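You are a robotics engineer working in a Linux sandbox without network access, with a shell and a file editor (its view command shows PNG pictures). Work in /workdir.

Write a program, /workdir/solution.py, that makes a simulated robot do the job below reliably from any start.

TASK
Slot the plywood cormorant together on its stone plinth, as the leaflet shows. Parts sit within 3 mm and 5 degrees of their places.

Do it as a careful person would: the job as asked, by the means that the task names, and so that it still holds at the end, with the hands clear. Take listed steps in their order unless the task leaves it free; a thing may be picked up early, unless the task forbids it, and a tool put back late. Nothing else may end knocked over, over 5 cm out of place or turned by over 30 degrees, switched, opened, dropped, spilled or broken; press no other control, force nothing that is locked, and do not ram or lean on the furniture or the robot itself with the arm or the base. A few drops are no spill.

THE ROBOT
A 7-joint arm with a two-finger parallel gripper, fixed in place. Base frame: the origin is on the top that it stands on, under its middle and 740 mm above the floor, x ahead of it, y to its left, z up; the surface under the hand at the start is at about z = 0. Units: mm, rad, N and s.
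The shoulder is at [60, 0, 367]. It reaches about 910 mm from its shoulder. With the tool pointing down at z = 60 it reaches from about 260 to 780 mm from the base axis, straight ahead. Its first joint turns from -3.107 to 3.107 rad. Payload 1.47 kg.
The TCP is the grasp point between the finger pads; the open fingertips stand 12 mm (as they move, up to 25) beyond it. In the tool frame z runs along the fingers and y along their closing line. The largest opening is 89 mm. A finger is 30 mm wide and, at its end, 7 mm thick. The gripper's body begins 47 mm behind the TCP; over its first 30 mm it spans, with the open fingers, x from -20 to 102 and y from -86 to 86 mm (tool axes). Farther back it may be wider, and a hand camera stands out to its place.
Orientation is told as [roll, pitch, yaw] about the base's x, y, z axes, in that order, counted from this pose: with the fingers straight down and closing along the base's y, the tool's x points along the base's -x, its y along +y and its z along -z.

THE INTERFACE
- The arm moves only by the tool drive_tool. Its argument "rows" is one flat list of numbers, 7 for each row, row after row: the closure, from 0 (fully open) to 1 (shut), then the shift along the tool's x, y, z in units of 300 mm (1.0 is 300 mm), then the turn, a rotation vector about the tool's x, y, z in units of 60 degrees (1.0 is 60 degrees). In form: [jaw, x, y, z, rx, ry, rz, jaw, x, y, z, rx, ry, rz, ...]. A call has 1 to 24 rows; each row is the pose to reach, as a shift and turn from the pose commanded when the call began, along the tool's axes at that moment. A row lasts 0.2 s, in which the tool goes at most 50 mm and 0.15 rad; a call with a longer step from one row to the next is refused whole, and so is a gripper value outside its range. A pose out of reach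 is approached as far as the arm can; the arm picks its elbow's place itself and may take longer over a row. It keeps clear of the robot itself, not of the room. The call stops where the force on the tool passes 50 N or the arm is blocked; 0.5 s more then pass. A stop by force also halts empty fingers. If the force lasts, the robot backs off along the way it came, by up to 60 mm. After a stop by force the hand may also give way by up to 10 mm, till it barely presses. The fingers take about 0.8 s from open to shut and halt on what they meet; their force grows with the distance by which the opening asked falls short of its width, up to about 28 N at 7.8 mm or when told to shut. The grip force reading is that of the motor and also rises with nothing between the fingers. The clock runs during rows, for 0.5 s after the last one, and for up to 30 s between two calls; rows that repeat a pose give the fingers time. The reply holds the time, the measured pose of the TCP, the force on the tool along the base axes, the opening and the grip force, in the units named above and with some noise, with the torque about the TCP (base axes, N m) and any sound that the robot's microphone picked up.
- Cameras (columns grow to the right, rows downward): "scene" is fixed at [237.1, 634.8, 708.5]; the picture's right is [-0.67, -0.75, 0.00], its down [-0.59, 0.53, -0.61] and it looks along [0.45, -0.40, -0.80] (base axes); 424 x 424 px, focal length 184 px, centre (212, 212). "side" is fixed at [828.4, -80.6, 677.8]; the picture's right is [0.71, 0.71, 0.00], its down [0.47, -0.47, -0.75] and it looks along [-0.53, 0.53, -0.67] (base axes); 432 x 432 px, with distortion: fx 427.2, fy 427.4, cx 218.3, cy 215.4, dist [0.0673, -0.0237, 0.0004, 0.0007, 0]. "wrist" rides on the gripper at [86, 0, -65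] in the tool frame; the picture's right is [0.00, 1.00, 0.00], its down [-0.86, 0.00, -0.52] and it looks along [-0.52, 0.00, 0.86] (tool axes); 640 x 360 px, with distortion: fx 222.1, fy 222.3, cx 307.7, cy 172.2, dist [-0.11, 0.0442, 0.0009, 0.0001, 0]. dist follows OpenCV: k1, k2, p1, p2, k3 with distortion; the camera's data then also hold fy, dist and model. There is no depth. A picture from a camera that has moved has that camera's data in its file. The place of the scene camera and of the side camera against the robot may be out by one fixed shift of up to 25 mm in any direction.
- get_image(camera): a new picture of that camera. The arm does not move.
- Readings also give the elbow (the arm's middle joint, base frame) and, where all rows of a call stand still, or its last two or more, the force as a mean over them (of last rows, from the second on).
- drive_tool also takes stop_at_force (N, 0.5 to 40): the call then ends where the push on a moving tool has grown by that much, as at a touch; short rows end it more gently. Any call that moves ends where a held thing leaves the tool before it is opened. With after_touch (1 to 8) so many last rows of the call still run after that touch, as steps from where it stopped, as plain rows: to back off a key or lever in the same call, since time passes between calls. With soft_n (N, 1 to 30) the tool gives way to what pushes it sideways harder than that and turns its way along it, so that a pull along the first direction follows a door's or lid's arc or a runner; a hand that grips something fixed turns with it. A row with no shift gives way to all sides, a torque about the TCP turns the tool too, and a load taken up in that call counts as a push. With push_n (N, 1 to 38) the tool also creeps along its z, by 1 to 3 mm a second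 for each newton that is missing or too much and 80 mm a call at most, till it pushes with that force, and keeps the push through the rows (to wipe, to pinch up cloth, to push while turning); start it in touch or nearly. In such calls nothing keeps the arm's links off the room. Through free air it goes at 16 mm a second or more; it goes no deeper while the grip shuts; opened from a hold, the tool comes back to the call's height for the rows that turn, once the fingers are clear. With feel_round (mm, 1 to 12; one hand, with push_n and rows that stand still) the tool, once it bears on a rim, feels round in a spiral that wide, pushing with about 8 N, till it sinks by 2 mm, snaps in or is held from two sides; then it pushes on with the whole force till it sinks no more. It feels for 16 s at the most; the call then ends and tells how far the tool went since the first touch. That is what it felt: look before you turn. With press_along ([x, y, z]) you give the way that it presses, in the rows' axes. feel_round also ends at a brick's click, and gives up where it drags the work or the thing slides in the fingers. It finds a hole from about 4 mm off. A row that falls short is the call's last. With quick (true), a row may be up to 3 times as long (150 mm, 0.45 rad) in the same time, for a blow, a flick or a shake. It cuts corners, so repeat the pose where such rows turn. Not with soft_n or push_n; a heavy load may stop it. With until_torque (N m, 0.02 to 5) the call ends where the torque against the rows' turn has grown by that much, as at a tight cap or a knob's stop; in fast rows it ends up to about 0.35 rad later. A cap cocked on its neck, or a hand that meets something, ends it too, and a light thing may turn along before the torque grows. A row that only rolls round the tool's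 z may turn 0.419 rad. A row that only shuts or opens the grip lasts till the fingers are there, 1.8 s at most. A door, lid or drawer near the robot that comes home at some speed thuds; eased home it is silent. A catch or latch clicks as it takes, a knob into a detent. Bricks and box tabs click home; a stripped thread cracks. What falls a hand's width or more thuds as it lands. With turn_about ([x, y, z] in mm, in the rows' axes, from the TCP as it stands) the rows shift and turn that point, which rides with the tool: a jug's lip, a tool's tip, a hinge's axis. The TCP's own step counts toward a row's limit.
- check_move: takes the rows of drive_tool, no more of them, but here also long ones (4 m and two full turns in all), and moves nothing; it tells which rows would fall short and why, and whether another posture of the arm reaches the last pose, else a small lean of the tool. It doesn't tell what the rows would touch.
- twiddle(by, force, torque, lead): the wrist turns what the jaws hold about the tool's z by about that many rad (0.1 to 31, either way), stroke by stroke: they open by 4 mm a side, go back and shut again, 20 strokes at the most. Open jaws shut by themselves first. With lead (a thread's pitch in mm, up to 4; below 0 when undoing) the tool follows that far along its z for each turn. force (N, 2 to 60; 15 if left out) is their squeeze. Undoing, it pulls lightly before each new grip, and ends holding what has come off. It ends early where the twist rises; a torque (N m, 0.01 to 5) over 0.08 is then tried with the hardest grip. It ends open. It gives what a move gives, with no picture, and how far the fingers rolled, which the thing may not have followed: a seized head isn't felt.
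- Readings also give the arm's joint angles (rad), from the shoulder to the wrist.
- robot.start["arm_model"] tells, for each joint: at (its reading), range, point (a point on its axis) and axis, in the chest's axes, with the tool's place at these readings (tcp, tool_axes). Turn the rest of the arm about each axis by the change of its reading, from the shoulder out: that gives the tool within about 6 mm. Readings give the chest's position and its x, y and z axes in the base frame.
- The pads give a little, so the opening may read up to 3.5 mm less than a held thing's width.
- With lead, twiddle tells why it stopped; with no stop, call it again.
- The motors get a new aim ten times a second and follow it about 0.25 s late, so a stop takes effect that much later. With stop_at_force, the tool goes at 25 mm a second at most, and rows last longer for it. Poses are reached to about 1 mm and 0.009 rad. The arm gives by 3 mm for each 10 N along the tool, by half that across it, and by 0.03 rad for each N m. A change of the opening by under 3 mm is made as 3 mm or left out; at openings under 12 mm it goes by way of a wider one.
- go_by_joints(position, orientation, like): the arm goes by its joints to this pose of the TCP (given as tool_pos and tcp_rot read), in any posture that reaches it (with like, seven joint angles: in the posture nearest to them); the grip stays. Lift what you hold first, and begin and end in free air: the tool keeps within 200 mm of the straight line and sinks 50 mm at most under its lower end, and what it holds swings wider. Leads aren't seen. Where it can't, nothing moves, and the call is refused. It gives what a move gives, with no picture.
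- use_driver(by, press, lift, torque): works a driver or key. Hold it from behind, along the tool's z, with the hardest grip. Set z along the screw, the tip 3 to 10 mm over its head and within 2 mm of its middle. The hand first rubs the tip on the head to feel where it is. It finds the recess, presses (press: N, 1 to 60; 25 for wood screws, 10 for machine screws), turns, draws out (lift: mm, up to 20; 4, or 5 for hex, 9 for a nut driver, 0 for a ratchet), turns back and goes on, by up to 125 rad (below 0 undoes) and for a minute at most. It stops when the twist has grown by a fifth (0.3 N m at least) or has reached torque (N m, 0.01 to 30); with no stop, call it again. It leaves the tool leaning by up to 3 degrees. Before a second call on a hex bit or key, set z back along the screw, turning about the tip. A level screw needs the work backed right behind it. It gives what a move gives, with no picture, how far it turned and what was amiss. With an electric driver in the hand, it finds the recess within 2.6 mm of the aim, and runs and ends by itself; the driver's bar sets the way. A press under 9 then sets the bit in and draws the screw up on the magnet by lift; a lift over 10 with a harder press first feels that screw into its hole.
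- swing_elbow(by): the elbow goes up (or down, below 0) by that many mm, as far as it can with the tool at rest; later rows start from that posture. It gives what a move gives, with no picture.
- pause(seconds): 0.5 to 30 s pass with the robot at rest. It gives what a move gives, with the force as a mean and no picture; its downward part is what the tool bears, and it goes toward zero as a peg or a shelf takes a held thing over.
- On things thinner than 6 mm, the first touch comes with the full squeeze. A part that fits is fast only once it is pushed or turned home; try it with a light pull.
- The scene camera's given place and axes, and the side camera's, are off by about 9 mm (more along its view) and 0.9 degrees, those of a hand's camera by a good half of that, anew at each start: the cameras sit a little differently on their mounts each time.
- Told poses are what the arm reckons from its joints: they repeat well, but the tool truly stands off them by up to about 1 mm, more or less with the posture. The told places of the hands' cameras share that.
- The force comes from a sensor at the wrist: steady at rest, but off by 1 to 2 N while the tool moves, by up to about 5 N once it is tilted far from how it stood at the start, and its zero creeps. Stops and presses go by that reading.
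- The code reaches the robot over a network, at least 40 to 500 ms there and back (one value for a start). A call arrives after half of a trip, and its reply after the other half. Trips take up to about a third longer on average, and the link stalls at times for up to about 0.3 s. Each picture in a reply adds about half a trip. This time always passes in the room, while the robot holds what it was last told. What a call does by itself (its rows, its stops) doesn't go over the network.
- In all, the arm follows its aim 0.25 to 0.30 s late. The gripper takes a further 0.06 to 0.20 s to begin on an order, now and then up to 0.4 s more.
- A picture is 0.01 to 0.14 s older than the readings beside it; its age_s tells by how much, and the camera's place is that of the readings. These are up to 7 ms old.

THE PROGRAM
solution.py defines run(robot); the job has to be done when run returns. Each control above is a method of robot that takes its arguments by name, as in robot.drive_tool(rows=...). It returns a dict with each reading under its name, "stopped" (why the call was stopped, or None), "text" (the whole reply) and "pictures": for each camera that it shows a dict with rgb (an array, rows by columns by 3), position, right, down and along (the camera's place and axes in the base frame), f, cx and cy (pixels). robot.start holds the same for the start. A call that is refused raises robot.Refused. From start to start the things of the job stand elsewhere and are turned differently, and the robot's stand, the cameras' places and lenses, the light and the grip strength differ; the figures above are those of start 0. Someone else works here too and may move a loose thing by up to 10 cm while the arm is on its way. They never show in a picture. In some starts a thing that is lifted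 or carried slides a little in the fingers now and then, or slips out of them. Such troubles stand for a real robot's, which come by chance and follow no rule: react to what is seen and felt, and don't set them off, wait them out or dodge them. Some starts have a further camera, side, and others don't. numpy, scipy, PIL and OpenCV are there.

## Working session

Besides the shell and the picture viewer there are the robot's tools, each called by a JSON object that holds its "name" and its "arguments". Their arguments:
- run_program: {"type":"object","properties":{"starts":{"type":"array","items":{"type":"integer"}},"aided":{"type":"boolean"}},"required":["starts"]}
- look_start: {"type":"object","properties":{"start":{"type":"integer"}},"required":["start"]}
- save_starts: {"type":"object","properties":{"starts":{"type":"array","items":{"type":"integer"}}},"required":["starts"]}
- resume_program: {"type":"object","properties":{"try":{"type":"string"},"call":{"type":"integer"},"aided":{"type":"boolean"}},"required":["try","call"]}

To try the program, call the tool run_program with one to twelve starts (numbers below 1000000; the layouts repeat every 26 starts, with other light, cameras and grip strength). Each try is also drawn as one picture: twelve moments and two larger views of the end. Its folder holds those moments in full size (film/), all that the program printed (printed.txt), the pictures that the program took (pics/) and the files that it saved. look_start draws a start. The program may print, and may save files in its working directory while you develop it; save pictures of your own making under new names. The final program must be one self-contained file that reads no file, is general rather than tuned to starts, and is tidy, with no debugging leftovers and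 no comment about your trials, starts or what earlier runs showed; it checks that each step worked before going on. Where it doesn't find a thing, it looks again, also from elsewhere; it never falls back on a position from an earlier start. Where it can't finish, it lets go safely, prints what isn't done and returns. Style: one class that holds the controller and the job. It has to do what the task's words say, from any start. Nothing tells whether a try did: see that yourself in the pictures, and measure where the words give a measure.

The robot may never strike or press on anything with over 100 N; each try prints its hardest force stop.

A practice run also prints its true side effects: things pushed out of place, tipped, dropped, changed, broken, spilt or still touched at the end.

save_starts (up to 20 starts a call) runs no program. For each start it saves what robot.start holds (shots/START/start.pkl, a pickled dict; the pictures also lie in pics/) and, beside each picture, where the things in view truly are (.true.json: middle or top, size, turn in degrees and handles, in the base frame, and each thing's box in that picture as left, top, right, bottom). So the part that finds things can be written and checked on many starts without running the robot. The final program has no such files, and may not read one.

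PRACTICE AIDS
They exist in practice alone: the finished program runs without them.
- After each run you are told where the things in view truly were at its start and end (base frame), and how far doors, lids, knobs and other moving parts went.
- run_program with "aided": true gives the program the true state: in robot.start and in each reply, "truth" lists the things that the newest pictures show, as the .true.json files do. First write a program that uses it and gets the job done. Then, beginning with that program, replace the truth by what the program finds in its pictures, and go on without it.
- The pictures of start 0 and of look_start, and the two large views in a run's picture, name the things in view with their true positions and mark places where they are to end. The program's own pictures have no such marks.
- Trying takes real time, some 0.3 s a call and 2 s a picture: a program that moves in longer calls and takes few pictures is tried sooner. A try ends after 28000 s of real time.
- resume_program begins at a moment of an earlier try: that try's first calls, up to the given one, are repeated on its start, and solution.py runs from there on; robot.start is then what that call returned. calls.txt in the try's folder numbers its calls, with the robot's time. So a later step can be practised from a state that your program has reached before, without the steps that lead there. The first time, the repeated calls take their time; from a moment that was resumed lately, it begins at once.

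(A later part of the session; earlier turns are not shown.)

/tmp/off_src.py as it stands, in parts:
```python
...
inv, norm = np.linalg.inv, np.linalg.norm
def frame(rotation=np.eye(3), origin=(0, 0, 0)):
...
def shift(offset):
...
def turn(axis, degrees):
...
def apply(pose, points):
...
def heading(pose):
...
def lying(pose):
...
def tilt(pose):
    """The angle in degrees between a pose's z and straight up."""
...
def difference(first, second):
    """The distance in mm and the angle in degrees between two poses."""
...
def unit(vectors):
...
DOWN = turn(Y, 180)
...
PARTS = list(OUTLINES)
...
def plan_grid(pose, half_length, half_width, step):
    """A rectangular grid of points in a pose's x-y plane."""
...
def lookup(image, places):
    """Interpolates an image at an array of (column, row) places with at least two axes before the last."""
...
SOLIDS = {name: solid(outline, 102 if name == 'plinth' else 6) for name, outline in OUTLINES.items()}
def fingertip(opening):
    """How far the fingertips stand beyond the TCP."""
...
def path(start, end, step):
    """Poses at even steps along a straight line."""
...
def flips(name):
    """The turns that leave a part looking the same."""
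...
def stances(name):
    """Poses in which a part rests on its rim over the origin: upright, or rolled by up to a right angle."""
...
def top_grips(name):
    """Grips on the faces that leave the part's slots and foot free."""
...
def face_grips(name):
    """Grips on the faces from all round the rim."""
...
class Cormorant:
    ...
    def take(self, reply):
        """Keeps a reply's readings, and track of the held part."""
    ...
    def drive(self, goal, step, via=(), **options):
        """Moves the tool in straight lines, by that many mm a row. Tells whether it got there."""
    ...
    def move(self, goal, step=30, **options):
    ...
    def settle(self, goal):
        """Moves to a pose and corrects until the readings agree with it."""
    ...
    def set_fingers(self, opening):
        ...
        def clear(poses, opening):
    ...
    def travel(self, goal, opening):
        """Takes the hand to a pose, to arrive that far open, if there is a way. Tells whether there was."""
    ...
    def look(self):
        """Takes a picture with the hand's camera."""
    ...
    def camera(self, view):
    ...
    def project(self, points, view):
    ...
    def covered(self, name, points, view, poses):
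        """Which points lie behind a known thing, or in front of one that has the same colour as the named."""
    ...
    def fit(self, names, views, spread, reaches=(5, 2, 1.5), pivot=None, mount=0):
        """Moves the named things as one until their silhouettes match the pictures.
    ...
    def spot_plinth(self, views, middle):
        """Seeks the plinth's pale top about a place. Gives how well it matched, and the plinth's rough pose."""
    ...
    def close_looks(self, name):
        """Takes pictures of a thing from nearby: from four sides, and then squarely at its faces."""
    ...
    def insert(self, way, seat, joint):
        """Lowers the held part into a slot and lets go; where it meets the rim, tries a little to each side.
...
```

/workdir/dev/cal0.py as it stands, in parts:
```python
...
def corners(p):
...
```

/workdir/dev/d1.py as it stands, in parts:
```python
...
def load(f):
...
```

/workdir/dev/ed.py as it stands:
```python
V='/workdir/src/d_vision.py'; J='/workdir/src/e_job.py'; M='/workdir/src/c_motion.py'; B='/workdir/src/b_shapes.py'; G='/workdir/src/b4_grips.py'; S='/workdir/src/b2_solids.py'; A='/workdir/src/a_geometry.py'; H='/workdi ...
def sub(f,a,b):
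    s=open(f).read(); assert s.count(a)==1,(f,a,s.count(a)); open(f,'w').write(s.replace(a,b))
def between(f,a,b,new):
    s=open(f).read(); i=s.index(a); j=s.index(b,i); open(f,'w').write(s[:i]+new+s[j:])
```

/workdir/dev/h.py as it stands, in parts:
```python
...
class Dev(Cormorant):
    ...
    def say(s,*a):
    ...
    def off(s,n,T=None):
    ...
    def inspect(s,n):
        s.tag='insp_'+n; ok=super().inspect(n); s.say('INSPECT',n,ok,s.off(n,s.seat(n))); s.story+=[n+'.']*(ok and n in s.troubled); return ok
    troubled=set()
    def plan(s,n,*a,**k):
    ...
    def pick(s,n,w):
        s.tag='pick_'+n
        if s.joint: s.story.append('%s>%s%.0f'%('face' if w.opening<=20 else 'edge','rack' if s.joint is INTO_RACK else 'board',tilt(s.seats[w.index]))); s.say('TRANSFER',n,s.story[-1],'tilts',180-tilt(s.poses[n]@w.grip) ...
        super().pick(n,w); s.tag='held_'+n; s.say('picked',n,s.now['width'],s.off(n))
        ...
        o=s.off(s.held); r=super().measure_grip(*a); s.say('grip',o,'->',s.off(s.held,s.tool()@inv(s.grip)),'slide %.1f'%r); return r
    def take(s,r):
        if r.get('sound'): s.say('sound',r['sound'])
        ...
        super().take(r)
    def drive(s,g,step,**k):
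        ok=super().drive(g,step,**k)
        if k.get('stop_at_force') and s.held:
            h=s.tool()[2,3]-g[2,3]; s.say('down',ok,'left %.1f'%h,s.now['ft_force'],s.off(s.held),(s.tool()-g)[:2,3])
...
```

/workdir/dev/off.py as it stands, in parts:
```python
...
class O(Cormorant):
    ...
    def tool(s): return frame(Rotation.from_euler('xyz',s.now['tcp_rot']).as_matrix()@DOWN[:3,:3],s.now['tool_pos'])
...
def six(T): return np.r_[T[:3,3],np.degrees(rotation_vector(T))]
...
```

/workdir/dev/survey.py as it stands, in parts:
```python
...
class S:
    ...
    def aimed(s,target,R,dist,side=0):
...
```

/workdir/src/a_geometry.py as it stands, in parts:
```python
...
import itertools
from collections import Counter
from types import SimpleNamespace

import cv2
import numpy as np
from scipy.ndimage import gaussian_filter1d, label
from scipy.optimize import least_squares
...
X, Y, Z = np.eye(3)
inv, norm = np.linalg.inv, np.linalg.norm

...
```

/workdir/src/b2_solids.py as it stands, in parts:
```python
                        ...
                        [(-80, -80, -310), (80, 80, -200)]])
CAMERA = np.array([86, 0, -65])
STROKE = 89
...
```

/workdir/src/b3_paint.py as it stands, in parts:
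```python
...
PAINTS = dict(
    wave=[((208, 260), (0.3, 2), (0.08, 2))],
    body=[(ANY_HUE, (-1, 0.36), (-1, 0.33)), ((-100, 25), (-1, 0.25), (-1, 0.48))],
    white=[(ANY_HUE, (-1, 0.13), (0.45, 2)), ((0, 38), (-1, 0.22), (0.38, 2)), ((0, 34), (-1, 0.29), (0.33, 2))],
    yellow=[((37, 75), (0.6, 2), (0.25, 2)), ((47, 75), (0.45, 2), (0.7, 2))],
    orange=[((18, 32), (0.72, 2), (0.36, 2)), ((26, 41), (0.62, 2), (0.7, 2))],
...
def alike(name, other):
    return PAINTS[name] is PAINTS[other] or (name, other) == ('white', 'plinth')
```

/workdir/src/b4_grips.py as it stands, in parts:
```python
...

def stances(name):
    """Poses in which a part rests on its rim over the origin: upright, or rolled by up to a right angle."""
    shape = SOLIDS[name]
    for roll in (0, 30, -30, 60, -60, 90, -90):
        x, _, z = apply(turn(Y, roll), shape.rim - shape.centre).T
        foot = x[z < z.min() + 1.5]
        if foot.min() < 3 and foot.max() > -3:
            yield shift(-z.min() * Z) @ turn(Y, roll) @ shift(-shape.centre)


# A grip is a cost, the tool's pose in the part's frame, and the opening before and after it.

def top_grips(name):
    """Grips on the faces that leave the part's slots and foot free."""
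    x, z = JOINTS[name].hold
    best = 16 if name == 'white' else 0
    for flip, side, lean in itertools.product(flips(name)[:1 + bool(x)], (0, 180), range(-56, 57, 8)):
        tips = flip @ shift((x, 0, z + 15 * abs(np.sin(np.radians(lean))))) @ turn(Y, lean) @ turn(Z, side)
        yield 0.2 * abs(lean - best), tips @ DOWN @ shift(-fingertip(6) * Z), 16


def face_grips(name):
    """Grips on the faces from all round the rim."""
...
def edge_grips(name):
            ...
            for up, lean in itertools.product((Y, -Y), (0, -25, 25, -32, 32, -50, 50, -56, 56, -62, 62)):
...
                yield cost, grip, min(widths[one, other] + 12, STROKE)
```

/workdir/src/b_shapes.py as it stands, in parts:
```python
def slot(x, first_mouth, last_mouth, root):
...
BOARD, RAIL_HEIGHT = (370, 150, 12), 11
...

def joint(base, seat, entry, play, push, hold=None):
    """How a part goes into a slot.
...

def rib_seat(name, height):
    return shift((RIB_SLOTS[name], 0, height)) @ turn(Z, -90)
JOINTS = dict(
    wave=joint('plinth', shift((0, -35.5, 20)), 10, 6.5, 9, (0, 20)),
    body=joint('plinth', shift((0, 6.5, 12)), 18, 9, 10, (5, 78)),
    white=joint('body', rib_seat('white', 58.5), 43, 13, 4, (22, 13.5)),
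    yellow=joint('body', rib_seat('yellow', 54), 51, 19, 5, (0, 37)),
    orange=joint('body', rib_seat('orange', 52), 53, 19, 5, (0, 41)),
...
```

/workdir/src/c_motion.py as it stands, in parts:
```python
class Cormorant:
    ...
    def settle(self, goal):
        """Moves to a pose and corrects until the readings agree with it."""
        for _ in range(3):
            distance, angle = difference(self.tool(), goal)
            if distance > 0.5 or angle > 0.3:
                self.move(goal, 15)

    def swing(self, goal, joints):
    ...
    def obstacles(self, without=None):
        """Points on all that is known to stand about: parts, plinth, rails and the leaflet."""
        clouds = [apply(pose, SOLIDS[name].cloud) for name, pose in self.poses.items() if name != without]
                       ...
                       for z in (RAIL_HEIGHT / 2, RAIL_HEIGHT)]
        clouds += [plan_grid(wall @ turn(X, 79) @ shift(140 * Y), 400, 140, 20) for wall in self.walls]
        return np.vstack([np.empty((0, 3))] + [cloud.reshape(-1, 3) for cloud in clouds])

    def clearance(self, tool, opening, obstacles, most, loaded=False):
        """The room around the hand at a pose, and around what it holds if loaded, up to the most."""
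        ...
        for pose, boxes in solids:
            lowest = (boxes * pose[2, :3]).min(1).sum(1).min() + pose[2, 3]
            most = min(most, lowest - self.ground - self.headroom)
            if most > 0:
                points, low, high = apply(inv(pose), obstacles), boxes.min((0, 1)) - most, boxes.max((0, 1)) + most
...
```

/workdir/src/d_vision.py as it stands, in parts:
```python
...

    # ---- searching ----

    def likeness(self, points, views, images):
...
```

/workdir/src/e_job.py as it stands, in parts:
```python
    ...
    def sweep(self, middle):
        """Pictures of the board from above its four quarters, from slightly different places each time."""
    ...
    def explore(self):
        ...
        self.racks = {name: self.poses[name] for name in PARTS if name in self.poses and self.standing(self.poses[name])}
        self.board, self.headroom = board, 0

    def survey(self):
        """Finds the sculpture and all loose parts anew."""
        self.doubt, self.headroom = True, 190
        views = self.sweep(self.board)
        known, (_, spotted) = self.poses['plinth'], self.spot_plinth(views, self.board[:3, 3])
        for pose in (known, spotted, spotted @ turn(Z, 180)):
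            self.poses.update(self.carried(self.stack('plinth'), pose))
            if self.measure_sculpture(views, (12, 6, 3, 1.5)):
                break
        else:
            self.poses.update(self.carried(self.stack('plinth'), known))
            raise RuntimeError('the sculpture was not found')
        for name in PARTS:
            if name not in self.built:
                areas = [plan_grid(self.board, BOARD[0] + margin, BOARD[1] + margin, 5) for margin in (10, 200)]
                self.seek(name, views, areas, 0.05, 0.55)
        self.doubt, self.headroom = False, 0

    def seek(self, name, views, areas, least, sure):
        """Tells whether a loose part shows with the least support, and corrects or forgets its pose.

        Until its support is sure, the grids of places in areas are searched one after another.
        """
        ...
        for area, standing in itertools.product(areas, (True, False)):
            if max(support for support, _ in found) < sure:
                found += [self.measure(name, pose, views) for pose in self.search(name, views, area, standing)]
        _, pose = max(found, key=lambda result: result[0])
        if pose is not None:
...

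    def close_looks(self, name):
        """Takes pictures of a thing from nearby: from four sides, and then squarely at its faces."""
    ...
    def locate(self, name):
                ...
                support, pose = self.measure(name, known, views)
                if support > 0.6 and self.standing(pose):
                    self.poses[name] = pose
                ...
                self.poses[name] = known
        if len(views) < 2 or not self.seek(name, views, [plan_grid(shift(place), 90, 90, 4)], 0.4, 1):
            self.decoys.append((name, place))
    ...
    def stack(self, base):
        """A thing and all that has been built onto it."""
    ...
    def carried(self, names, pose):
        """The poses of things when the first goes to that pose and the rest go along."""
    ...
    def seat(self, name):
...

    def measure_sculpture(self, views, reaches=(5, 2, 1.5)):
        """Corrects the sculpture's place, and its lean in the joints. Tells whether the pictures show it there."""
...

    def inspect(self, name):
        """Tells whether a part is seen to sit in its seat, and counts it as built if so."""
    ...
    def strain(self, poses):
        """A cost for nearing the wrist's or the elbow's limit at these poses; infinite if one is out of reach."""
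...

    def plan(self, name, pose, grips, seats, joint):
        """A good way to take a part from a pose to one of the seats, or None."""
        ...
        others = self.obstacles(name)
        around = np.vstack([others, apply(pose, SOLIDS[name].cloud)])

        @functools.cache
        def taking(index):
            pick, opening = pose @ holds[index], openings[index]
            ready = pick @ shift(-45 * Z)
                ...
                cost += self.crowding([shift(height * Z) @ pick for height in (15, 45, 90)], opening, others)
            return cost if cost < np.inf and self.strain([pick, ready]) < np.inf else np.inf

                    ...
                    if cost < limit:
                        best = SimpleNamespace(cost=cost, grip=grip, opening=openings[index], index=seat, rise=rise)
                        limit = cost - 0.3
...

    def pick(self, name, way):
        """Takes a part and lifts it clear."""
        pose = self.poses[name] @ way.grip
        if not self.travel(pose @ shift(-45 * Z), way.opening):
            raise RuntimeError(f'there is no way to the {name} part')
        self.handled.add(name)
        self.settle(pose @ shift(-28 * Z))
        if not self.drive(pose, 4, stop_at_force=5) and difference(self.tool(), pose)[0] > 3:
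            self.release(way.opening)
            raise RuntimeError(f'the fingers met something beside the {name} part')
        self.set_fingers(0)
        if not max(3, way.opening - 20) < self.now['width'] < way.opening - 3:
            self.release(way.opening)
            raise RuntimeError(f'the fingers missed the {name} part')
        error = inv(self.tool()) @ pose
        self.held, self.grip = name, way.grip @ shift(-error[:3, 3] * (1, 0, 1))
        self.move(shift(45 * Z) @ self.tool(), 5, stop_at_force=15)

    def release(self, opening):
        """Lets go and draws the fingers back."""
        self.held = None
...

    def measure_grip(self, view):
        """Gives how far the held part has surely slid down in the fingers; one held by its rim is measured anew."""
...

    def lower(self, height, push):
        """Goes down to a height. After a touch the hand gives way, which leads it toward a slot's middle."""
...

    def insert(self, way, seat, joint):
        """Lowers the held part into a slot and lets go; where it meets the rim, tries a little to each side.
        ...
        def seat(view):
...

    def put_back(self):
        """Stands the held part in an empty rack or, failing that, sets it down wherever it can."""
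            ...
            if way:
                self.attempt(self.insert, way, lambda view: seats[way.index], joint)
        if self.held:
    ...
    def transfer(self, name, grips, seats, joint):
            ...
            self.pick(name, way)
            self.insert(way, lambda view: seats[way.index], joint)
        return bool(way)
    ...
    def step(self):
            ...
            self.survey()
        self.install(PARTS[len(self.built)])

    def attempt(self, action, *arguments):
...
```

View /workdir/tmp/a.png

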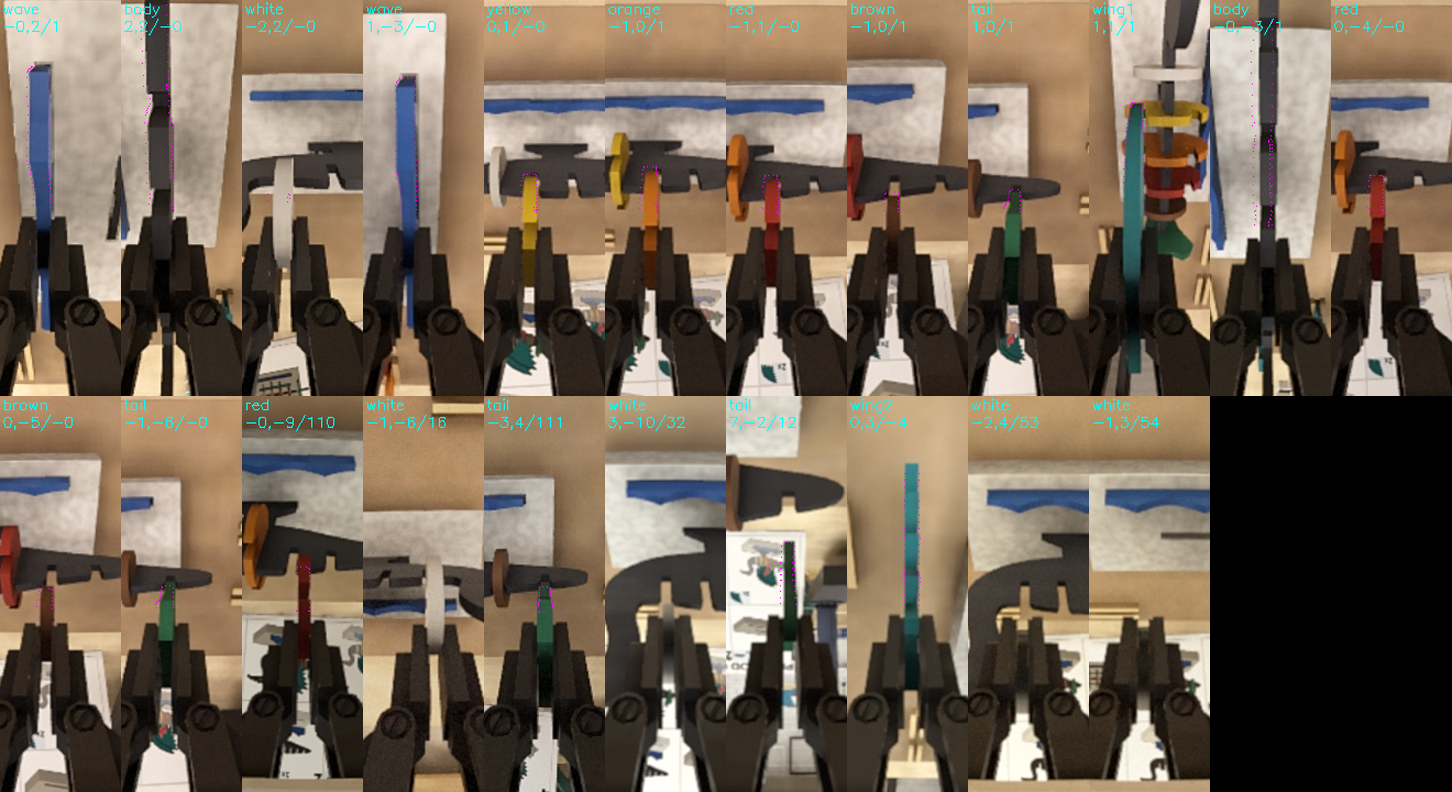

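```bash
cd /workdir/dev; python - <<'E'
from ed import *
# ---- shapes and grips
between(B,"def joint(","def rib_seat(",'''def joint(base, seat, entry, play, push, holds=()):
    """How a part goes into a slot.

    seat is its pose on the base, entry the height over that at which they first meet, play the height from
    which it slides home by itself, push the force (N) that it may take and holds the fingertips' places (x, z).
    """
    return SimpleNamespace(base=base, seat=seat, entry=entry, play=play, push=push, holds=holds)


''')
import re
s=open(B).read(); s=re.sub(r", (\((-?[\d.]+), [\d.]+\))\),\n(?=    \w+=joint|\))",r", [\1]),\n",s); s=s.replace("9, [(0, 20)])","9, [(0, 20), (50, 18)])"); open(B,'w').write(s)
between(G,"def stances(","# A grip is a cost",'''def stances(name):
    """Poses in which a part rests on its rim over the origin: upright, or rolled along its face.

    A long foot is set down with a corner first.
    """
    rolls = dict(wave=(0, 90, -90), body=(3,), tail=(0, 70, -70), wing1=(5, 101, -74), wing2=(5, 101, -74))
    for roll in rolls.get(name, (0, 30, -30, 60, -60)):
        pose = turn(Y, roll) @ shift(-SOLIDS[name].centre)
        yield shift(-apply(pose, SOLIDS[name].rim)[:, 2].min() * Z) @ pose


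''')
between(G,"def top_grips(","def face_grips(",'''def top_grips(name):
    """Grips on the faces that leave the part's slots and foot free."""
    best = 16 if name == 'white' else 0
    for rank, (x, z) in enumerate(JOINTS[name].holds):
        for flip, side, lean in itertools.product(flips(name)[:1 + bool(x)], (0, 180), range(-56, 57, 8)):
            tips = flip @ shift((x, 0, z + 15 * abs(np.sin(np.radians(lean))))) @ turn(Y, lean) @ turn(Z, side)
            yield 10 * rank + 0.2 * abs(lean - best), tips @ DOWN @ shift(-fingertip(6) * Z), 16


''')
sub(G,"""                tips = frame(np.array([np.cross(up, across), across, -up]).T, middle - 2.5 * up) @ turn(Y, lean)
                grip = tips @ shift((15 * np.sign(lean), 0, -fingertip(widths[one, other])))
""","""                lead = -4 / np.tan(np.radians(2 * lean)) if lean else 0
                tips = frame(np.array([np.cross(up, across), across, -up]).T, middle - 4 * up) @ shift(lead * X)
                grip = tips @ turn(Y, lean) @ shift((15 * np.sign(lean), 0, -fingertip(widths[one, other])))
""")
# ---- motion
sub(M,"""            lowest = (boxes * pose[2, :3]).min(1).sum(1).min() + pose[2, 3]
            most = min(most, lowest - self.ground - self.headroom)
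""","""            corners = apply(pose, np.where(CORNERS, boxes[:, :1], boxes[:, 1:]))
            most = min(most, (corners[..., 2] - self.floor(corners)).min() - self.headroom)
""")
sub(M,"    def clearance(",'''    def floor(self, points):
        """The height of the board or the table under points."""
        if self.board is None:
            return self.ground
        return self.ground - BOARD[2] * (abs(apply(inv(self.board), points)[..., :2]) > BOARD[:2]).any(-1)

    def clearance(''')
sub(M,"""        clouds += [plan_grid(wall""","""        if self.board is not None:
            top = plan_grid(self.board, *BOARD[:2], 5)
            clouds += [top[[0, -1]], top[:, [0, -1]]]
        clouds += [plan_grid(wall""")
sub(M,"parts, plinth, rails and the leaflet","parts, plinth, rails, the board's edge and the leaflet")
sub(S,"CAMERA = np","CORNERS = np.array(list(itertools.product((True, False), repeat=3)))\nCAMERA = np")
sub(M,"""            if distance > 0.5 or angle > 0.3:
                self.move(goal, 15)
""","""            if (distance > 0.5 or angle > 0.3) and not self.drive(goal, 15, stop_at_force=6):
                return
""")
sub(M,'"""Moves to a pose and corrects until the readings agree with it."""','"""Moves to a pose and corrects until the readings agree with it, or something is touched."""')
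sub(J,"        self.board, self.headroom = board, 0","        self.board, self.headroom = shift((self.ground - board[2, 3]) * Z) @ board, 0")
# ---- vision
sub(V,"    # ---- searching ----\n",'''    def blemish(self, name, views):
        """The share of a part's face that differs in brightness from the rest, as where a slot is."""
        shape, pose, shares = SOLIDS[name], self.poses[name], [0]
        others = {other: self.poses[other] for other in self.poses if other != name}
        face = np.insert(np.argwhere(shape.depth[::2, ::2] > 2)[:, ::-1] * 2 + shape.origin, 1, 0, axis=1)
        for view in views:
            sight = unit(apply(inv(pose), self.camera(view)[:3, 3]) - shape.centre)
            points = apply(pose, face + 3 * np.sign(sight[1]) * Y)
            pixels = self.project(points, view)[:, None]
            seen = (lookup(view.clear, pixels)[:, 0] > 0.9) & ~self.covered(None, points, view, others)
            seen &= lying(pose) | (points[:, 2] > self.ground + RAIL_HEIGHT + 3)
            if abs(sight[1]) > 0.3 and seen.sum() > 30:
                values = lookup(view.rgb, pixels[seen]).max(2)
                shares.append((abs(values / (np.median(values) + 0.01) - 1) > 0.2).mean())
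        return np.mean(shares)

    # ---- searching ----
''')
sub('/workdir/src/b3_paint.py',"    return PAINTS[name] is PAINTS[other]","    return PAINTS.get(name) is PAINTS[other]")
between(J,"        _, pose = max(found","    def close_looks(",'''        support, pose = max(found, key=first)
        if pose is not None and support < sure:
            centre = shift(SOLIDS[name].centre)
            rolled = [pose @ centre @ turn(Y, roll) @ inv(centre) for roll in range(20, 360, 20)]
            support, pose = max(found + [self.measure(name, guess, views) for guess in rolled], key=first)
        if pose is not None:
            self.poses[name] = pose
        return pose is not None

    def standing(self, pose):
        return tilt(pose) < 12 and abs(pose[2, 3] - self.ground) < 2

    def measure(self, name, guess, views):
        """Corrects a guess at a loose part's pose. Gives how well the pictures bear it out, and the pose."""
        def rate(pose, spread, bonus):
            self.poses[name] = pose
            poses, support = self.fit([name], views, spread, pivot=pose @ shift(SOLIDS[name].centre))
            self.poses.update(poses)
            return support + bonus - self.blemish(name, views), self.poses.pop(name)

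        results = [rate(guess, (4, 4, 4, 5, 5, 5), 0)]
        if tilt(guess) < 12 and abs(guess[2, 3] - self.ground) < 5:
            support, pose = rate(shift((*guess[:2, 3], self.ground)) @ turn(Z, heading(guess)), (5, 5, 0.5, 0, 0, 5), 0.04)
            if self.standing(pose):
                results.append((support, shift((self.ground - pose[2, 3]) * Z) @ pose))
        return max(results, key=first)

''')
sub(A,"inv, norm = np.linalg.inv, np.linalg.norm","inv, norm, first = np.linalg.inv, np.linalg.norm, itemgetter(0)")
sub(A,"from collections import Counter\n","from collections import Counter\nfrom operator import itemgetter\n")
sub(J,"max(support for support, _ in found) < sure","max(map(first, found)) < sure")
E
grep -n "first" ../src/*.py | grep -v key=first | cut -c1-140; sed -n '/^JOINTS/,/^)/p' ../src/b_shapes.py
cat > d6.py <<'E'
from d2 import *
R={**pickle.load(open('/workdir/data/lposes0.pkl','rb')),**pickle.load(open('/workdir/data/lposes1.pkl','rb')),**pickle.load(open('/workdir/data/poses0.pkl','rb')),**pickle.load(open('/workdir/data/poses1.pkl','rb'))}
BL=O.blemish
def bl(s,n,v): s.b=BL(s,n,v); s.bs.append(s.b); return s.b
O.blemish=bl
for f in sorted(R)[int(sys.argv[1])::2]:
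    if not f.endswith(('white.pkl','brown.pkl','red.pkl')) or (R[f] is not None and lying(R[f])): continue
    s,st,n,sw,cl,t=load(f); s.decoys=[]; s.sups=[]; s.bs=[]; P=s.poses.pop(n) if R[f] is None else R[f]; s.poses.pop(n,0); C=shift(SOLIDS[n].centre); G=[];W=[]
    for r in range(0,360,20):
        s.bs=[]; sup,p=s.measure(n,P@C@turn(Y,r)@inv(C),cl); (G if abs(tilt(p)-t['tilt'])<7 else W if abs(tilt(p)-t['tilt'])>14 else []).append((round(sup,2),round(s.bs[0],2),round(tilt(p))))
    print(f[14:-4],t['tilt'],len(cl),max(G,default=0),max(W,default=0),flush=True)
E
export OMP_NUM_THREADS=1; time (timeout 550 python d6.py 0 & timeout 550 python d6.py 1; wait) 2>&1 | sed 's/np.float64//g; s/np.int64//g'
```

```text
../src/a_geometry.py:20:inv, norm, first = np.linalg.inv, np.linalg.norm, itemgetter(0)
../src/a_geometry.py:67:def difference(first, second):
../src/a_geometry.py:69:    return norm(first[:3, 3] - second[:3, 3]), np.degrees(norm(rotation_vector(inv(first) @ second)))
../src/b4_grips.py:11:    A long foot is set down with a corner first.
../src/b_shapes.py:3:def slot(x, first_mouth, last_mouth, root):
../src/b_shapes.py:4:    return [(x + 3.25, first_mouth), (x + 3.25, root), (x - 3.25, root), (x - 3.25, last_mouth)]
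../src/b_shapes.py:58:    seat is its pose on the base, entry the height over that at which they first meet, play the height from
../src/c_motion.py:66:        for first in range(0, len(poses), 23):
../src/c_motion.py:67:            batch = poses[first:first + 23]
../src/c_motion.py:109:            first, last = RAIL_ENDS[name]
../src/c_motion.py:110:            clouds += [plan_grid(rack @ shift(((first + last) / 2, 0, z)), (last - first) / 2, 12, 4)
../src/c_motion.py:153:            first, begin = gate(start, height, self.now['width'], self.now['joint angles'])
../src/c_motion.py:155:            if first is not None and last is not None:
../src/c_motion.py:159:                    return first, between, last, end
../src/c_motion.py:167:        first, between, last, joints = route
../src/c_motion.py:169:            self.move(goal, 22, via=[first, *between[5:-3:5], last])
../src/c_motion.py:171:        if difference(self.tool(), first)[0] > 1:
../src/c_motion.py:172:            self.move(first)
../src/d_vision.py:118:        first thing); mount is the same for the camera on the hand. Gives the new poses and the share of the
../src/e_job.py:83:            if max(map(first, found)) < sure:
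../src/e_job.py:154:        """The poses of things when the first goes to that pose and the rest go along."""
JOINTS = dict(
    wave=joint('plinth', shift((0, -35.5, 20)), 10, 6.5, 9, [(0, 20), (50, 18)]),
    body=joint('plinth', shift((0, 6.5, 12)), 18, 9, 10, [(5, 78)]),
    white=joint('body', rib_seat('white', 58.5), 43, 13, 4, [(22, 13.5)]),
    yellow=joint('body', rib_seat('yellow', 54), 51, 19, 5, [(0, 37)]),
    orange=joint('body', rib_seat('orange', 52), 53, 19, 5, [(0, 41)]),
    red=joint('body', rib_seat('red', 55), 48, 19, 5, [(0, 35)]),
    brown=joint('body', rib_seat('brown', 61.5), 35, 14, 4, [(0, 25)]),
    tail=joint('body', rib_seat('tail', 62), 29, 9, 4, [(0, 33)]),
    wing1=joint('orange', inv(rib_seat('orange', 52)) @ shift((-18, 18, 72)), 33, 8, 5, [(-8, 54)]),
    wing2=joint('orange', inv(rib_seat('orange', 52)) @ shift((-18, -18, 72)), 33, 8, 5, [(-8, 54)]),
)
c_11_white 166 4 ((0.58), (0.21), 166) ((0.53), (0.18), 78)
c_11_red 0 4 ((0.9), (0.04), 1) ((0.42), (0.11), 175)
c_2_brown 0 4 0 ((-0.27), (0.49), 92)
c_14_white 145 3 ((0.85), (0.0), 144) ((0.61), (0.09), 44)
c_9_red 0 4 ((0.62), (0.22), 0) ((0.26), (0.27), 167)
c_15_white 0 4 ((0.85), (0.07), 0) ((0.83), (0.06), 37)
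l_017_0_59_white 0 4 ((0.93), (0.01), 0) ((0.86), (0.01), 37)
c_2_red 0 4 ((0.82), (0.14), 0) ((0.39), (0.1), 72)
l_017_1_138_brown 167 5 ((0.87), (0.06), 167) ((0.62), (0.14), 0)
c_5_brown 0 4 ((0.93), (0.03), 2) ((0.8), (0.04), 18)
l_017_1_153_brown 44 4 ((0.83), (0.05), 41) ((0.77), (0.06), 25)
c_8_red 15 3 ((0.86), (0.01), 16) ((0.36), (0.14), 153)
l_017_6_121_brown 0 6 ((0.89), (0.04), 0) ((0.83), (0.03), 17)
l_017_0_33_white 0 6 ((0.8), (0.03), 0) ((0.75), (0.03), 53)
l_017_6_43_white 0 6 ((0.84), (0.03), 0) ((0.8), (0.04), 51)
l_017_6_85_brown 167 5 ((0.57), (0.13), 167) ((0.5), (0.22), 8)
l_017_1_144_brown 90 5 ((0.81), (0.11), 91) ((0.69), (0.1), 68)
l_017_1_72_white 0 3 ((0.76), (0.0), 0) ((0.73), (0.01), 54)
l_017_9_70_white 54 6 ((0.76), (0.1), 52) ((0.72), (0.11), 73)
l_017_6_112_brown 90 6 ((0.8), (0.09), 91) ((0.62), (0.12), 56)
l_017_6_55_white 0 6 ((0.86), (0.03), 0) ((0.82), (0.03), 52)
l_017_6_92_brown 167 6 ((0.83), (0.07), 167) ((0.58), (0.17), 0)
l_017_9_90_white 54 6 ((0.7), (0.04), 52) ((0.65), (0.05), 69)
real	0m59.382s
user	1m38.060s
sys	0m0.386s
```

```bash
cd /workdir/dev; python - <<'E'
from ed import *
sub(A,"inv, norm, first = np.linalg.inv, np.linalg.norm, itemgetter(0)","inv, norm, rating = np.linalg.inv, np.linalg.norm, itemgetter(0)")
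s=open(J).read(); s=s.replace("key=first","key=rating").replace("map(first,","map(rating,"); open(J,'w').write(s)
sub(J,"90, 90, 4)], 0.4, 1):","90, 90, 4)], 0.3, 1):")
sub(J,"if support > 0.6 and self.standing(pose):","if support > 0.5 and self.standing(pose) and difference(pose, self.racks.get(name, pose))[0] < 5:")
between(J,"    def survey(","    def seek(",'''    def survey(self):
        """Finds the sculpture and all loose parts anew."""
        self.doubt, self.headroom = True, 190
        views = self.sweep(self.board)
        known, (_, spotted) = self.poses['plinth'], self.spot_plinth(views, self.board[:3, 3])
        fits = []
        for pose in (known, spotted, spotted @ turn(Z, 180)):
            self.poses.update(self.carried(self.stack('plinth'), pose))
            poses, _ = self.fit(['plinth'], views, (5, 5, 1, 0, 0, 3), (12, 6, 3, 1.5))
            self.poses.update(self.carried(self.stack('plinth'), poses['plinth']))
            poses, support = self.fit(self.stack('plinth'), views, (1, 1, 1, 0, 0, 1))
            fits.append((support + 0.1 * (pose is known), poses['plinth']))
        self.poses.update(self.carried(self.stack('plinth'), max(fits, key=rating)[1]))
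        if not self.measure_sculpture(views):
            self.poses.update(self.carried(self.stack('plinth'), known))
            raise RuntimeError('the sculpture was not found')
        areas = [plan_grid(self.board, BOARD[0] + margin, BOARD[1] + margin, 5) for margin in (10, 200)]
        for name in PARTS[len(self.built):]:
            self.seek(name, views, areas, 0.02, 0.5)
        self.doubt, self.headroom = False, 0

''')
between(J,"    def measure_sculpture(","    def inspect(",'''    def measure_sculpture(self, views):
        """Corrects the sculpture's place, and its lean in the joints. Tells whether the pictures show it there.

        A body that has left the plinth no longer counts as built, nor what was on it.
        """
        for names in (self.stack('plinth'), ['plinth']):
            poses, support = self.fit(names, views, (5, 5, 1, 0, 0, 3))
            if support > 0.5:
                break
        else:
            return False
        self.poses.update(self.carried(self.stack('plinth'), poses['plinth']))
        if 'body' in self.built:
            support, poses = max(
                (self.fit(self.stack('body'), views, spread, reaches)[::-1]
                 for spread, reaches in (((0.5, 0.3, 0.5, 1, 0.5, 0.3), (3, 1.5)), ((2, 1, 2, 2, 4, 1), (12, 6, 3, 1.5)))),
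                key=lambda fit: fit[0] - 0.05 * abs(fit[1]['body'][2, 0]) * 57)
            if support > 0.3:
                self.poses.update(poses)
            elif self.doubt:
                del self.built[1:]
            else:
                return False
        self.level('plinth', self.ground)
        if 'body' in self.built:
            self.level('body', self.seat('body')[2, 3] + 30 * abs(self.poses['body'][2, 0]))
        return True

    def level(self, base, height):
        """Corrects the known height of a thing and of all that it bears."""
        self.poses.update(self.carried(self.stack(base), shift((height - self.poses[base][2, 3]) * Z) @ self.poses[base]))

    def cocked(self):
        return 'body' in self.built and abs(self.poses['body'][2, 0]) > 0.03

    def press_body(self):
        """Presses the body home with the shut fingers, over the middle of its foot."""
        body, obstacles = self.poses['body'], self.obstacles()
        points = apply(inv(body), np.vstack([apply(self.poses[name], SOLIDS[name].cloud) for name in self.stack('body')]))
        points = points[(abs(points[:, 0]) < 15) & (abs(points[:, 1]) < 25)]
        top = apply(body, points[points[:, 2].argmax()])
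        poses = [shift(top + 10 * Z) @ turn(Z, heading(body) + yaw) @ DOWN @ shift(-fingertip(6) * Z)
                 for yaw in range(0, 360, 90)]
        pose = min(poses, key=lambda pose: self.strain([pose]) + self.crowding([pose], 6, obstacles))
        if self.travel(pose, 6):
            self.lower(pose[2, 3] - 16, 12)
            self.drive(shift(40 * Z) @ pose, 10)
        self.doubt = True

''')
between(J,"    def pick(","    def release(",'''    def pick(self, name, way):
        """Takes a part and lifts it clear."""
        pose = self.poses[name] @ way.grip
        if not self.travel(pose @ shift(-45 * Z), way.opening):
            raise RuntimeError(f'there is no way to the {name} part')
        self.handled.add(name)
        self.settle(pose @ shift(-28 * Z))
        if not self.drive(pose, 4, stop_at_force=5) and difference(self.tool(), pose)[0] > 4:
            self.release(way.opening)
            raise RuntimeError(f'the fingers met something beside the {name} part')
        self.set_fingers(0)
        if not max(3, way.opening - 20) < self.now['width'] < way.opening - 3:
            self.release(way.opening)
            raise RuntimeError(f'the fingers missed the {name} part')
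        error = inv(self.tool()) @ pose
        self.held, self.grip = name, way.grip @ shift(-error[:3, 3] * (1, 0, 1))
        *via, goal = (shift(offset) @ self.tool() for offset in way.exit)
        self.move(goal, 5, via=via, stop_at_force=15)

''')
between(J,"    def measure_grip(","    def lower(","")
between(J,"    def insert(","    def put_back(",'''    def peck(self, home, way, joint):
        """Lowers the held part toward a pose of the tool from just over the slot. Gives the height that is left."""
        ready = shift((joint.entry + 7) * Z) @ home
        self.drive(shift(max(0, ready[2, 3] - self.tool()[2, 3]) * Z) @ self.tool(), 5, stop_at_force=15)
        self.settle(ready)
        self.lower(home[2, 3] + way.rise, joint.push)
        return self.tool()[2, 3] - home[2, 3]

    def insert(self, way, seat, joint):
        """Feels the held part into its seat and lets go. Tells whether it went in; on the board it always lets go.

        Each miss makes the places nearby less likely. Of two slots that cross, a low stop shows that one was met.
        """
        offsets = plan_grid(np.eye(4), 4, 4, 0.2)
        belief, aim, stops = np.exp(-(offsets ** 2).sum(2) / 6), np.zeros(3), []
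        leeway = np.array([np.inf if joint.base == 'board' else 1.2, 0.6])
        for _ in range(8):
            stops.append((self.peck(seat @ shift(aim) @ self.grip, way, joint), aim))
            (deepest, best), (highest, _) = min(stops, key=rating), max(stops, key=rating)
            if deepest - max(0, highest - joint.entry) < max(joint.play, way.rise + 1.5):
                break
            along, across = np.moveaxis(np.exp(-((offsets - aim)[..., :2] / leeway) ** 4), 2, 0)
            if joint.base not in PARTS[1:]:
                belief *= 1.02 - along * across
            elif stops[-1][0] < joint.entry - 9:
                belief *= 0.1 + abs(along - across)
            else:
                belief *= 0.1 + (1 - along) * (1 - across)
            belief *= 1.02 - along * across
            aim = offsets.reshape(-1, 3)[gaussian_filter(belief, 2).argmax()]
        else:
            if joint.base != 'board':
                return False
        if stops[-1][0] > deepest + 2:
            self.peck(seat @ shift(best) @ self.grip, way, joint)
        self.release(way.opening)
        return True

    def carry(self, seat, joint):
        if not self.travel(shift((joint.entry + 20) * Z) @ seat @ self.grip, 0):
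            raise RuntimeError(f'there is no way to carry the {self.held} part')

    def aim(self, name):
        """Corrects the sculpture's place across a part's slot by a picture. Tells whether it shows there."""
        base = JOINTS[name].base
        names = ['orange', 'yellow', 'red'] if base == 'orange' else self.stack(base)
        poses, support = self.fit(names, [self.look()], (0, 2, 0, 0, 0, 0.5 * (base == 'plinth')), pivot=self.seat(name))
        if support > 0.3:
            self.poses.update(poses)
        return support > 0.3

    def fit_in(self, name, way):
        """Slots the held part into the sculpture."""
        joint, flip = JOINTS[name], flips(name)[way.index]
        self.carry(self.seat(name) @ flip, joint)
        hover = self.tool()
        if not self.aim(name):
            self.doubt = True
            raise RuntimeError('the sculpture is not where it was')
        if not self.insert(way, self.seat(name) @ flip, joint):
            lowest = self.tool()
            self.move(hover, 5, stop_at_force=15)
            if not self.aim(name):
                self.doubt = True
                self.drive(lowest, 2, stop_at_force=joint.push)
                self.release(way.opening)
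            raise RuntimeError(f'the {name} part does not go in')

    def set_down(self, way, seat, joint):
        self.carry(seat, joint)
        self.insert(way, seat, joint)

''')
sub(J,"self.attempt(self.insert, way, lambda view: seats[way.index], joint)","self.attempt(self.set_down, way, seats[way.index], joint)")
sub(J,"self.insert(way, lambda view: seats[way.index], joint)","self.set_down(way, seats[way.index], joint)")
sub(A,"import gaussian_filter1d,","import gaussian_filter, gaussian_filter1d,")
sub(J,"    def plan(",'''    def exit(self, name, pose, obstacles):
        """The shifts by which a part leaves its place: straight up, or first out from under an overhang."""
        tree, points = cKDTree(obstacles), apply(pose, SOLIDS[name].cloud[::3])
        ways = [[45 * Z]] + [[lift * Z, lift * Z + aside, 45 * Z + aside]
                             for distance, lift, yaw in itertools.product((25, 50, 80), (25, 14), range(0, 360, 45))
                             for aside in [apply(turn(Z, yaw), distance * X)]]
        for shifts in ways:
            corners = [shift(offset) for offset in (14 * Z, *shifts, shifts[-1] + 110 * Z)]
            if all(np.isinf(tree.query(apply(step, points), distance_upper_bound=3)[0]).all()
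                   for start, end in zip(corners, corners[1:]) for step in path(start, end, 4)):
                return shifts
        return ways[0]

    def plan(''')
sub(J,"        around = np.vstack([others, apply(pose, SOLIDS[name].cloud)])\n","        around, shifts = np.vstack([others, apply(pose, SOLIDS[name].cloud)]), self.exit(name, pose, others)\n")
between(J,"            pick, opening = pose @ holds[index]","            return cost if cost < np.inf and",'''            opening = openings[index]
            pick = shift(2 * (opening > 20) * Z) @ pose @ holds[index]
            ready = pick @ shift(-45 * Z)
            cost = self.crowding([pick, pick @ shift(-20 * Z), ready, shift(50 * Z) @ ready], opening, around)
            if cost < np.inf:
                leaving = [shift(offset) @ pick for offset in (3 * Z, 15 * Z, *shifts, shifts[-1] + 45 * Z)]
                cost += self.crowding(leaving, max(6, opening - 12), others)
''')
sub(J,"best = SimpleNamespace(cost=cost, grip=grip, opening=openings[index], index=seat, rise=rise)","best = SimpleNamespace(cost=cost, grip=grip, opening=openings[index], exit=shifts, index=seat,\n                                               rise=rise)")
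sub(J,"""        self.install(PARTS[len(self.built)])
""","""        if self.cocked():
            self.press_body()
        else:
            self.install(PARTS[len(self.built)])
""")
between(H,"    def measure_grip(","    def take(","""    def peck(s,home,w,j):
        h=super().peck(home,w,j); s.say('peck %.1f'%h,'rise %.1f'%w.rise,'at',(inv(s.aimed@s.grip)@home)[[0,1],3],s.off(s.held)); s.jams+=[h]*int(h>max(j.play,w.rise+1.5)); return h
    def insert(s,w,seat,j):
        s.aimed=seat
        if j.base=='board': s.look()
        return super().insert(w,seat,j)
    def press_body(s): s.say('PRESS',np.degrees(s.poses['body'][2,0])); s.story.append('PRESS'); super().press_body()
""")
between(H,"        if k.get('stop_at_force') and s.held:","        return ok\n    jams","        if not ok and k.get('stop_at_force',99)>12: s.say('STOP',s.now['stopped'],s.now['ft_force'],six(inv(s.tool())@g),s.now['joint angles'])\n")
sub(H,"'open',w.opening)","'open %.0f'%w.opening,'exit',w.exit[-1])")
sub(H,"'tilts',180-tilt(s.poses[n]@w.grip),180-tilt(s.seats[w.index]@w.grip),","'tilts %.0f %.0f'%(180-tilt(s.poses[n]@w.grip),180-tilt(s.seats[w.index]@w.grip)),")
E
sed -n '/def measure_sculpture/,/def level/p' ../src/e_job.py | head -5; export OMP_NUM_THREADS=1; python - <<'E'
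import sys; sys.path.insert(0,'/workdir/dev')
from off import *
for run,idx,lo in (('017_start20',57,4),('017_start0',87,4),('017_start9',100,4),('017_start20',45,4),('015_start13',-2,2),('015_start10',30,2)):
    L=pickle.load(open(f'/workdir/runs/{run}/log.pkl','rb')); idx%=len(L)
    if lo==4:
        while L[idx][0]!='survey': idx+=1
    s=O(); s.__dict__.update(L[idx][4]); s.doubt=True; vs=[s.view(l) for l in L[idx:idx+lo]]; t=time.time()
    F=s.fit
    def fit(*a,**k):
        r=F(*a,**k); print('   ',a[0][0],len(a[0]),'%.2f'%r[1],six(inv(s.poses[a[0][0]])@r[0][a[0][0]])); return r
    s.fit=fit; print(run,idx,s.measure_sculpture(vs),s.built,s.cocked(),'%.1f'%(time.time()-t))
E
```

```text
    def measure_sculpture(self, views):
        """Corrects the sculpture's place, and its lean in the joints. Tells whether the pictures show it there.

        A body that has left the plinth no longer counts as built, nor what was on it.
        """
    plinth 4 0.35 [ 1.82  0.1   1.78  0.    0.   -1.35]
    plinth 1 0.63 [ 0.08 -0.27 -0.09  0.    0.   -0.37]
    body 2 0.74 [0.19 0.71 2.12 0.24 3.62 0.29]
    body 2 0.77 [0.24 0.95 2.19 0.38 3.64 0.33]
017_start20 57 True ['wave', 'body', 'white'] True 1.5
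    plinth 4 0.33 [ 0.57 -0.08  0.04  0.    0.   -0.04]
    plinth 1 0.73 [ 0.39  0.73 -0.09  0.    0.   -0.34]
    body 2 0.67 [-0.9  -0.51  1.96 -0.06  3.63  0.28]
    body 2 0.68 [-1.   -0.61  2.01 -0.12  3.71  0.28]
017_start0 87 True ['wave', 'body', 'white'] True 1.6
    plinth 3 0.28 [-0.37 -0.06  0.21  0.    0.    0.11]
    plinth 1 0.81 [-0.42 -0.06  0.31  0.    0.    0.13]
    body 1 0.01 [ 0.35 -0.22  0.41  1.65  0.72  0.41]
    body 1 0.03 [ 1.96 -1.11  3.35  4.39 -3.42  0.92]
017_start9 103 True ['wave'] False 0.8
    plinth 4 0.35 [ 1.82  0.1   1.78  0.    0.   -1.35]
    plinth 1 0.63 [ 0.08 -0.27 -0.09  0.    0.   -0.37]
    body 2 0.74 [0.19 0.71 2.12 0.24 3.62 0.29]
    body 2 0.77 [0.24 0.95 2.19 0.38 3.64 0.33]
017_start20 57 True ['wave', 'body', 'white'] True 1.4
    plinth 10 0.58 [-0.07 -1.33  1.02  0.    0.   -0.21]
    body 8 0.70 [ 0.13  1.51 -0.1   0.98 -0.04  0.16]
    body 8 0.71 [ 0.04  1.72 -0.08  1.07 -0.01  0.16]
015_start13 59 True ['wave', 'body', 'white', 'yellow', 'orange', 'red', 'brown', 'tail', 'wing1'] False 1.6
    plinth 4 0.85 [0.36 0.63 0.99 0.   0.   0.15]
    body 2 0.81 [ 0.05 -0.47  0.58 -0.15 -0.26 -0.14]
    body 2 0.81 [-0.33 -0.8   0.81 -0.3  -0.04 -0.11]
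015_start10 30 True ['wave', 'body', 'white'] False 0.6
```

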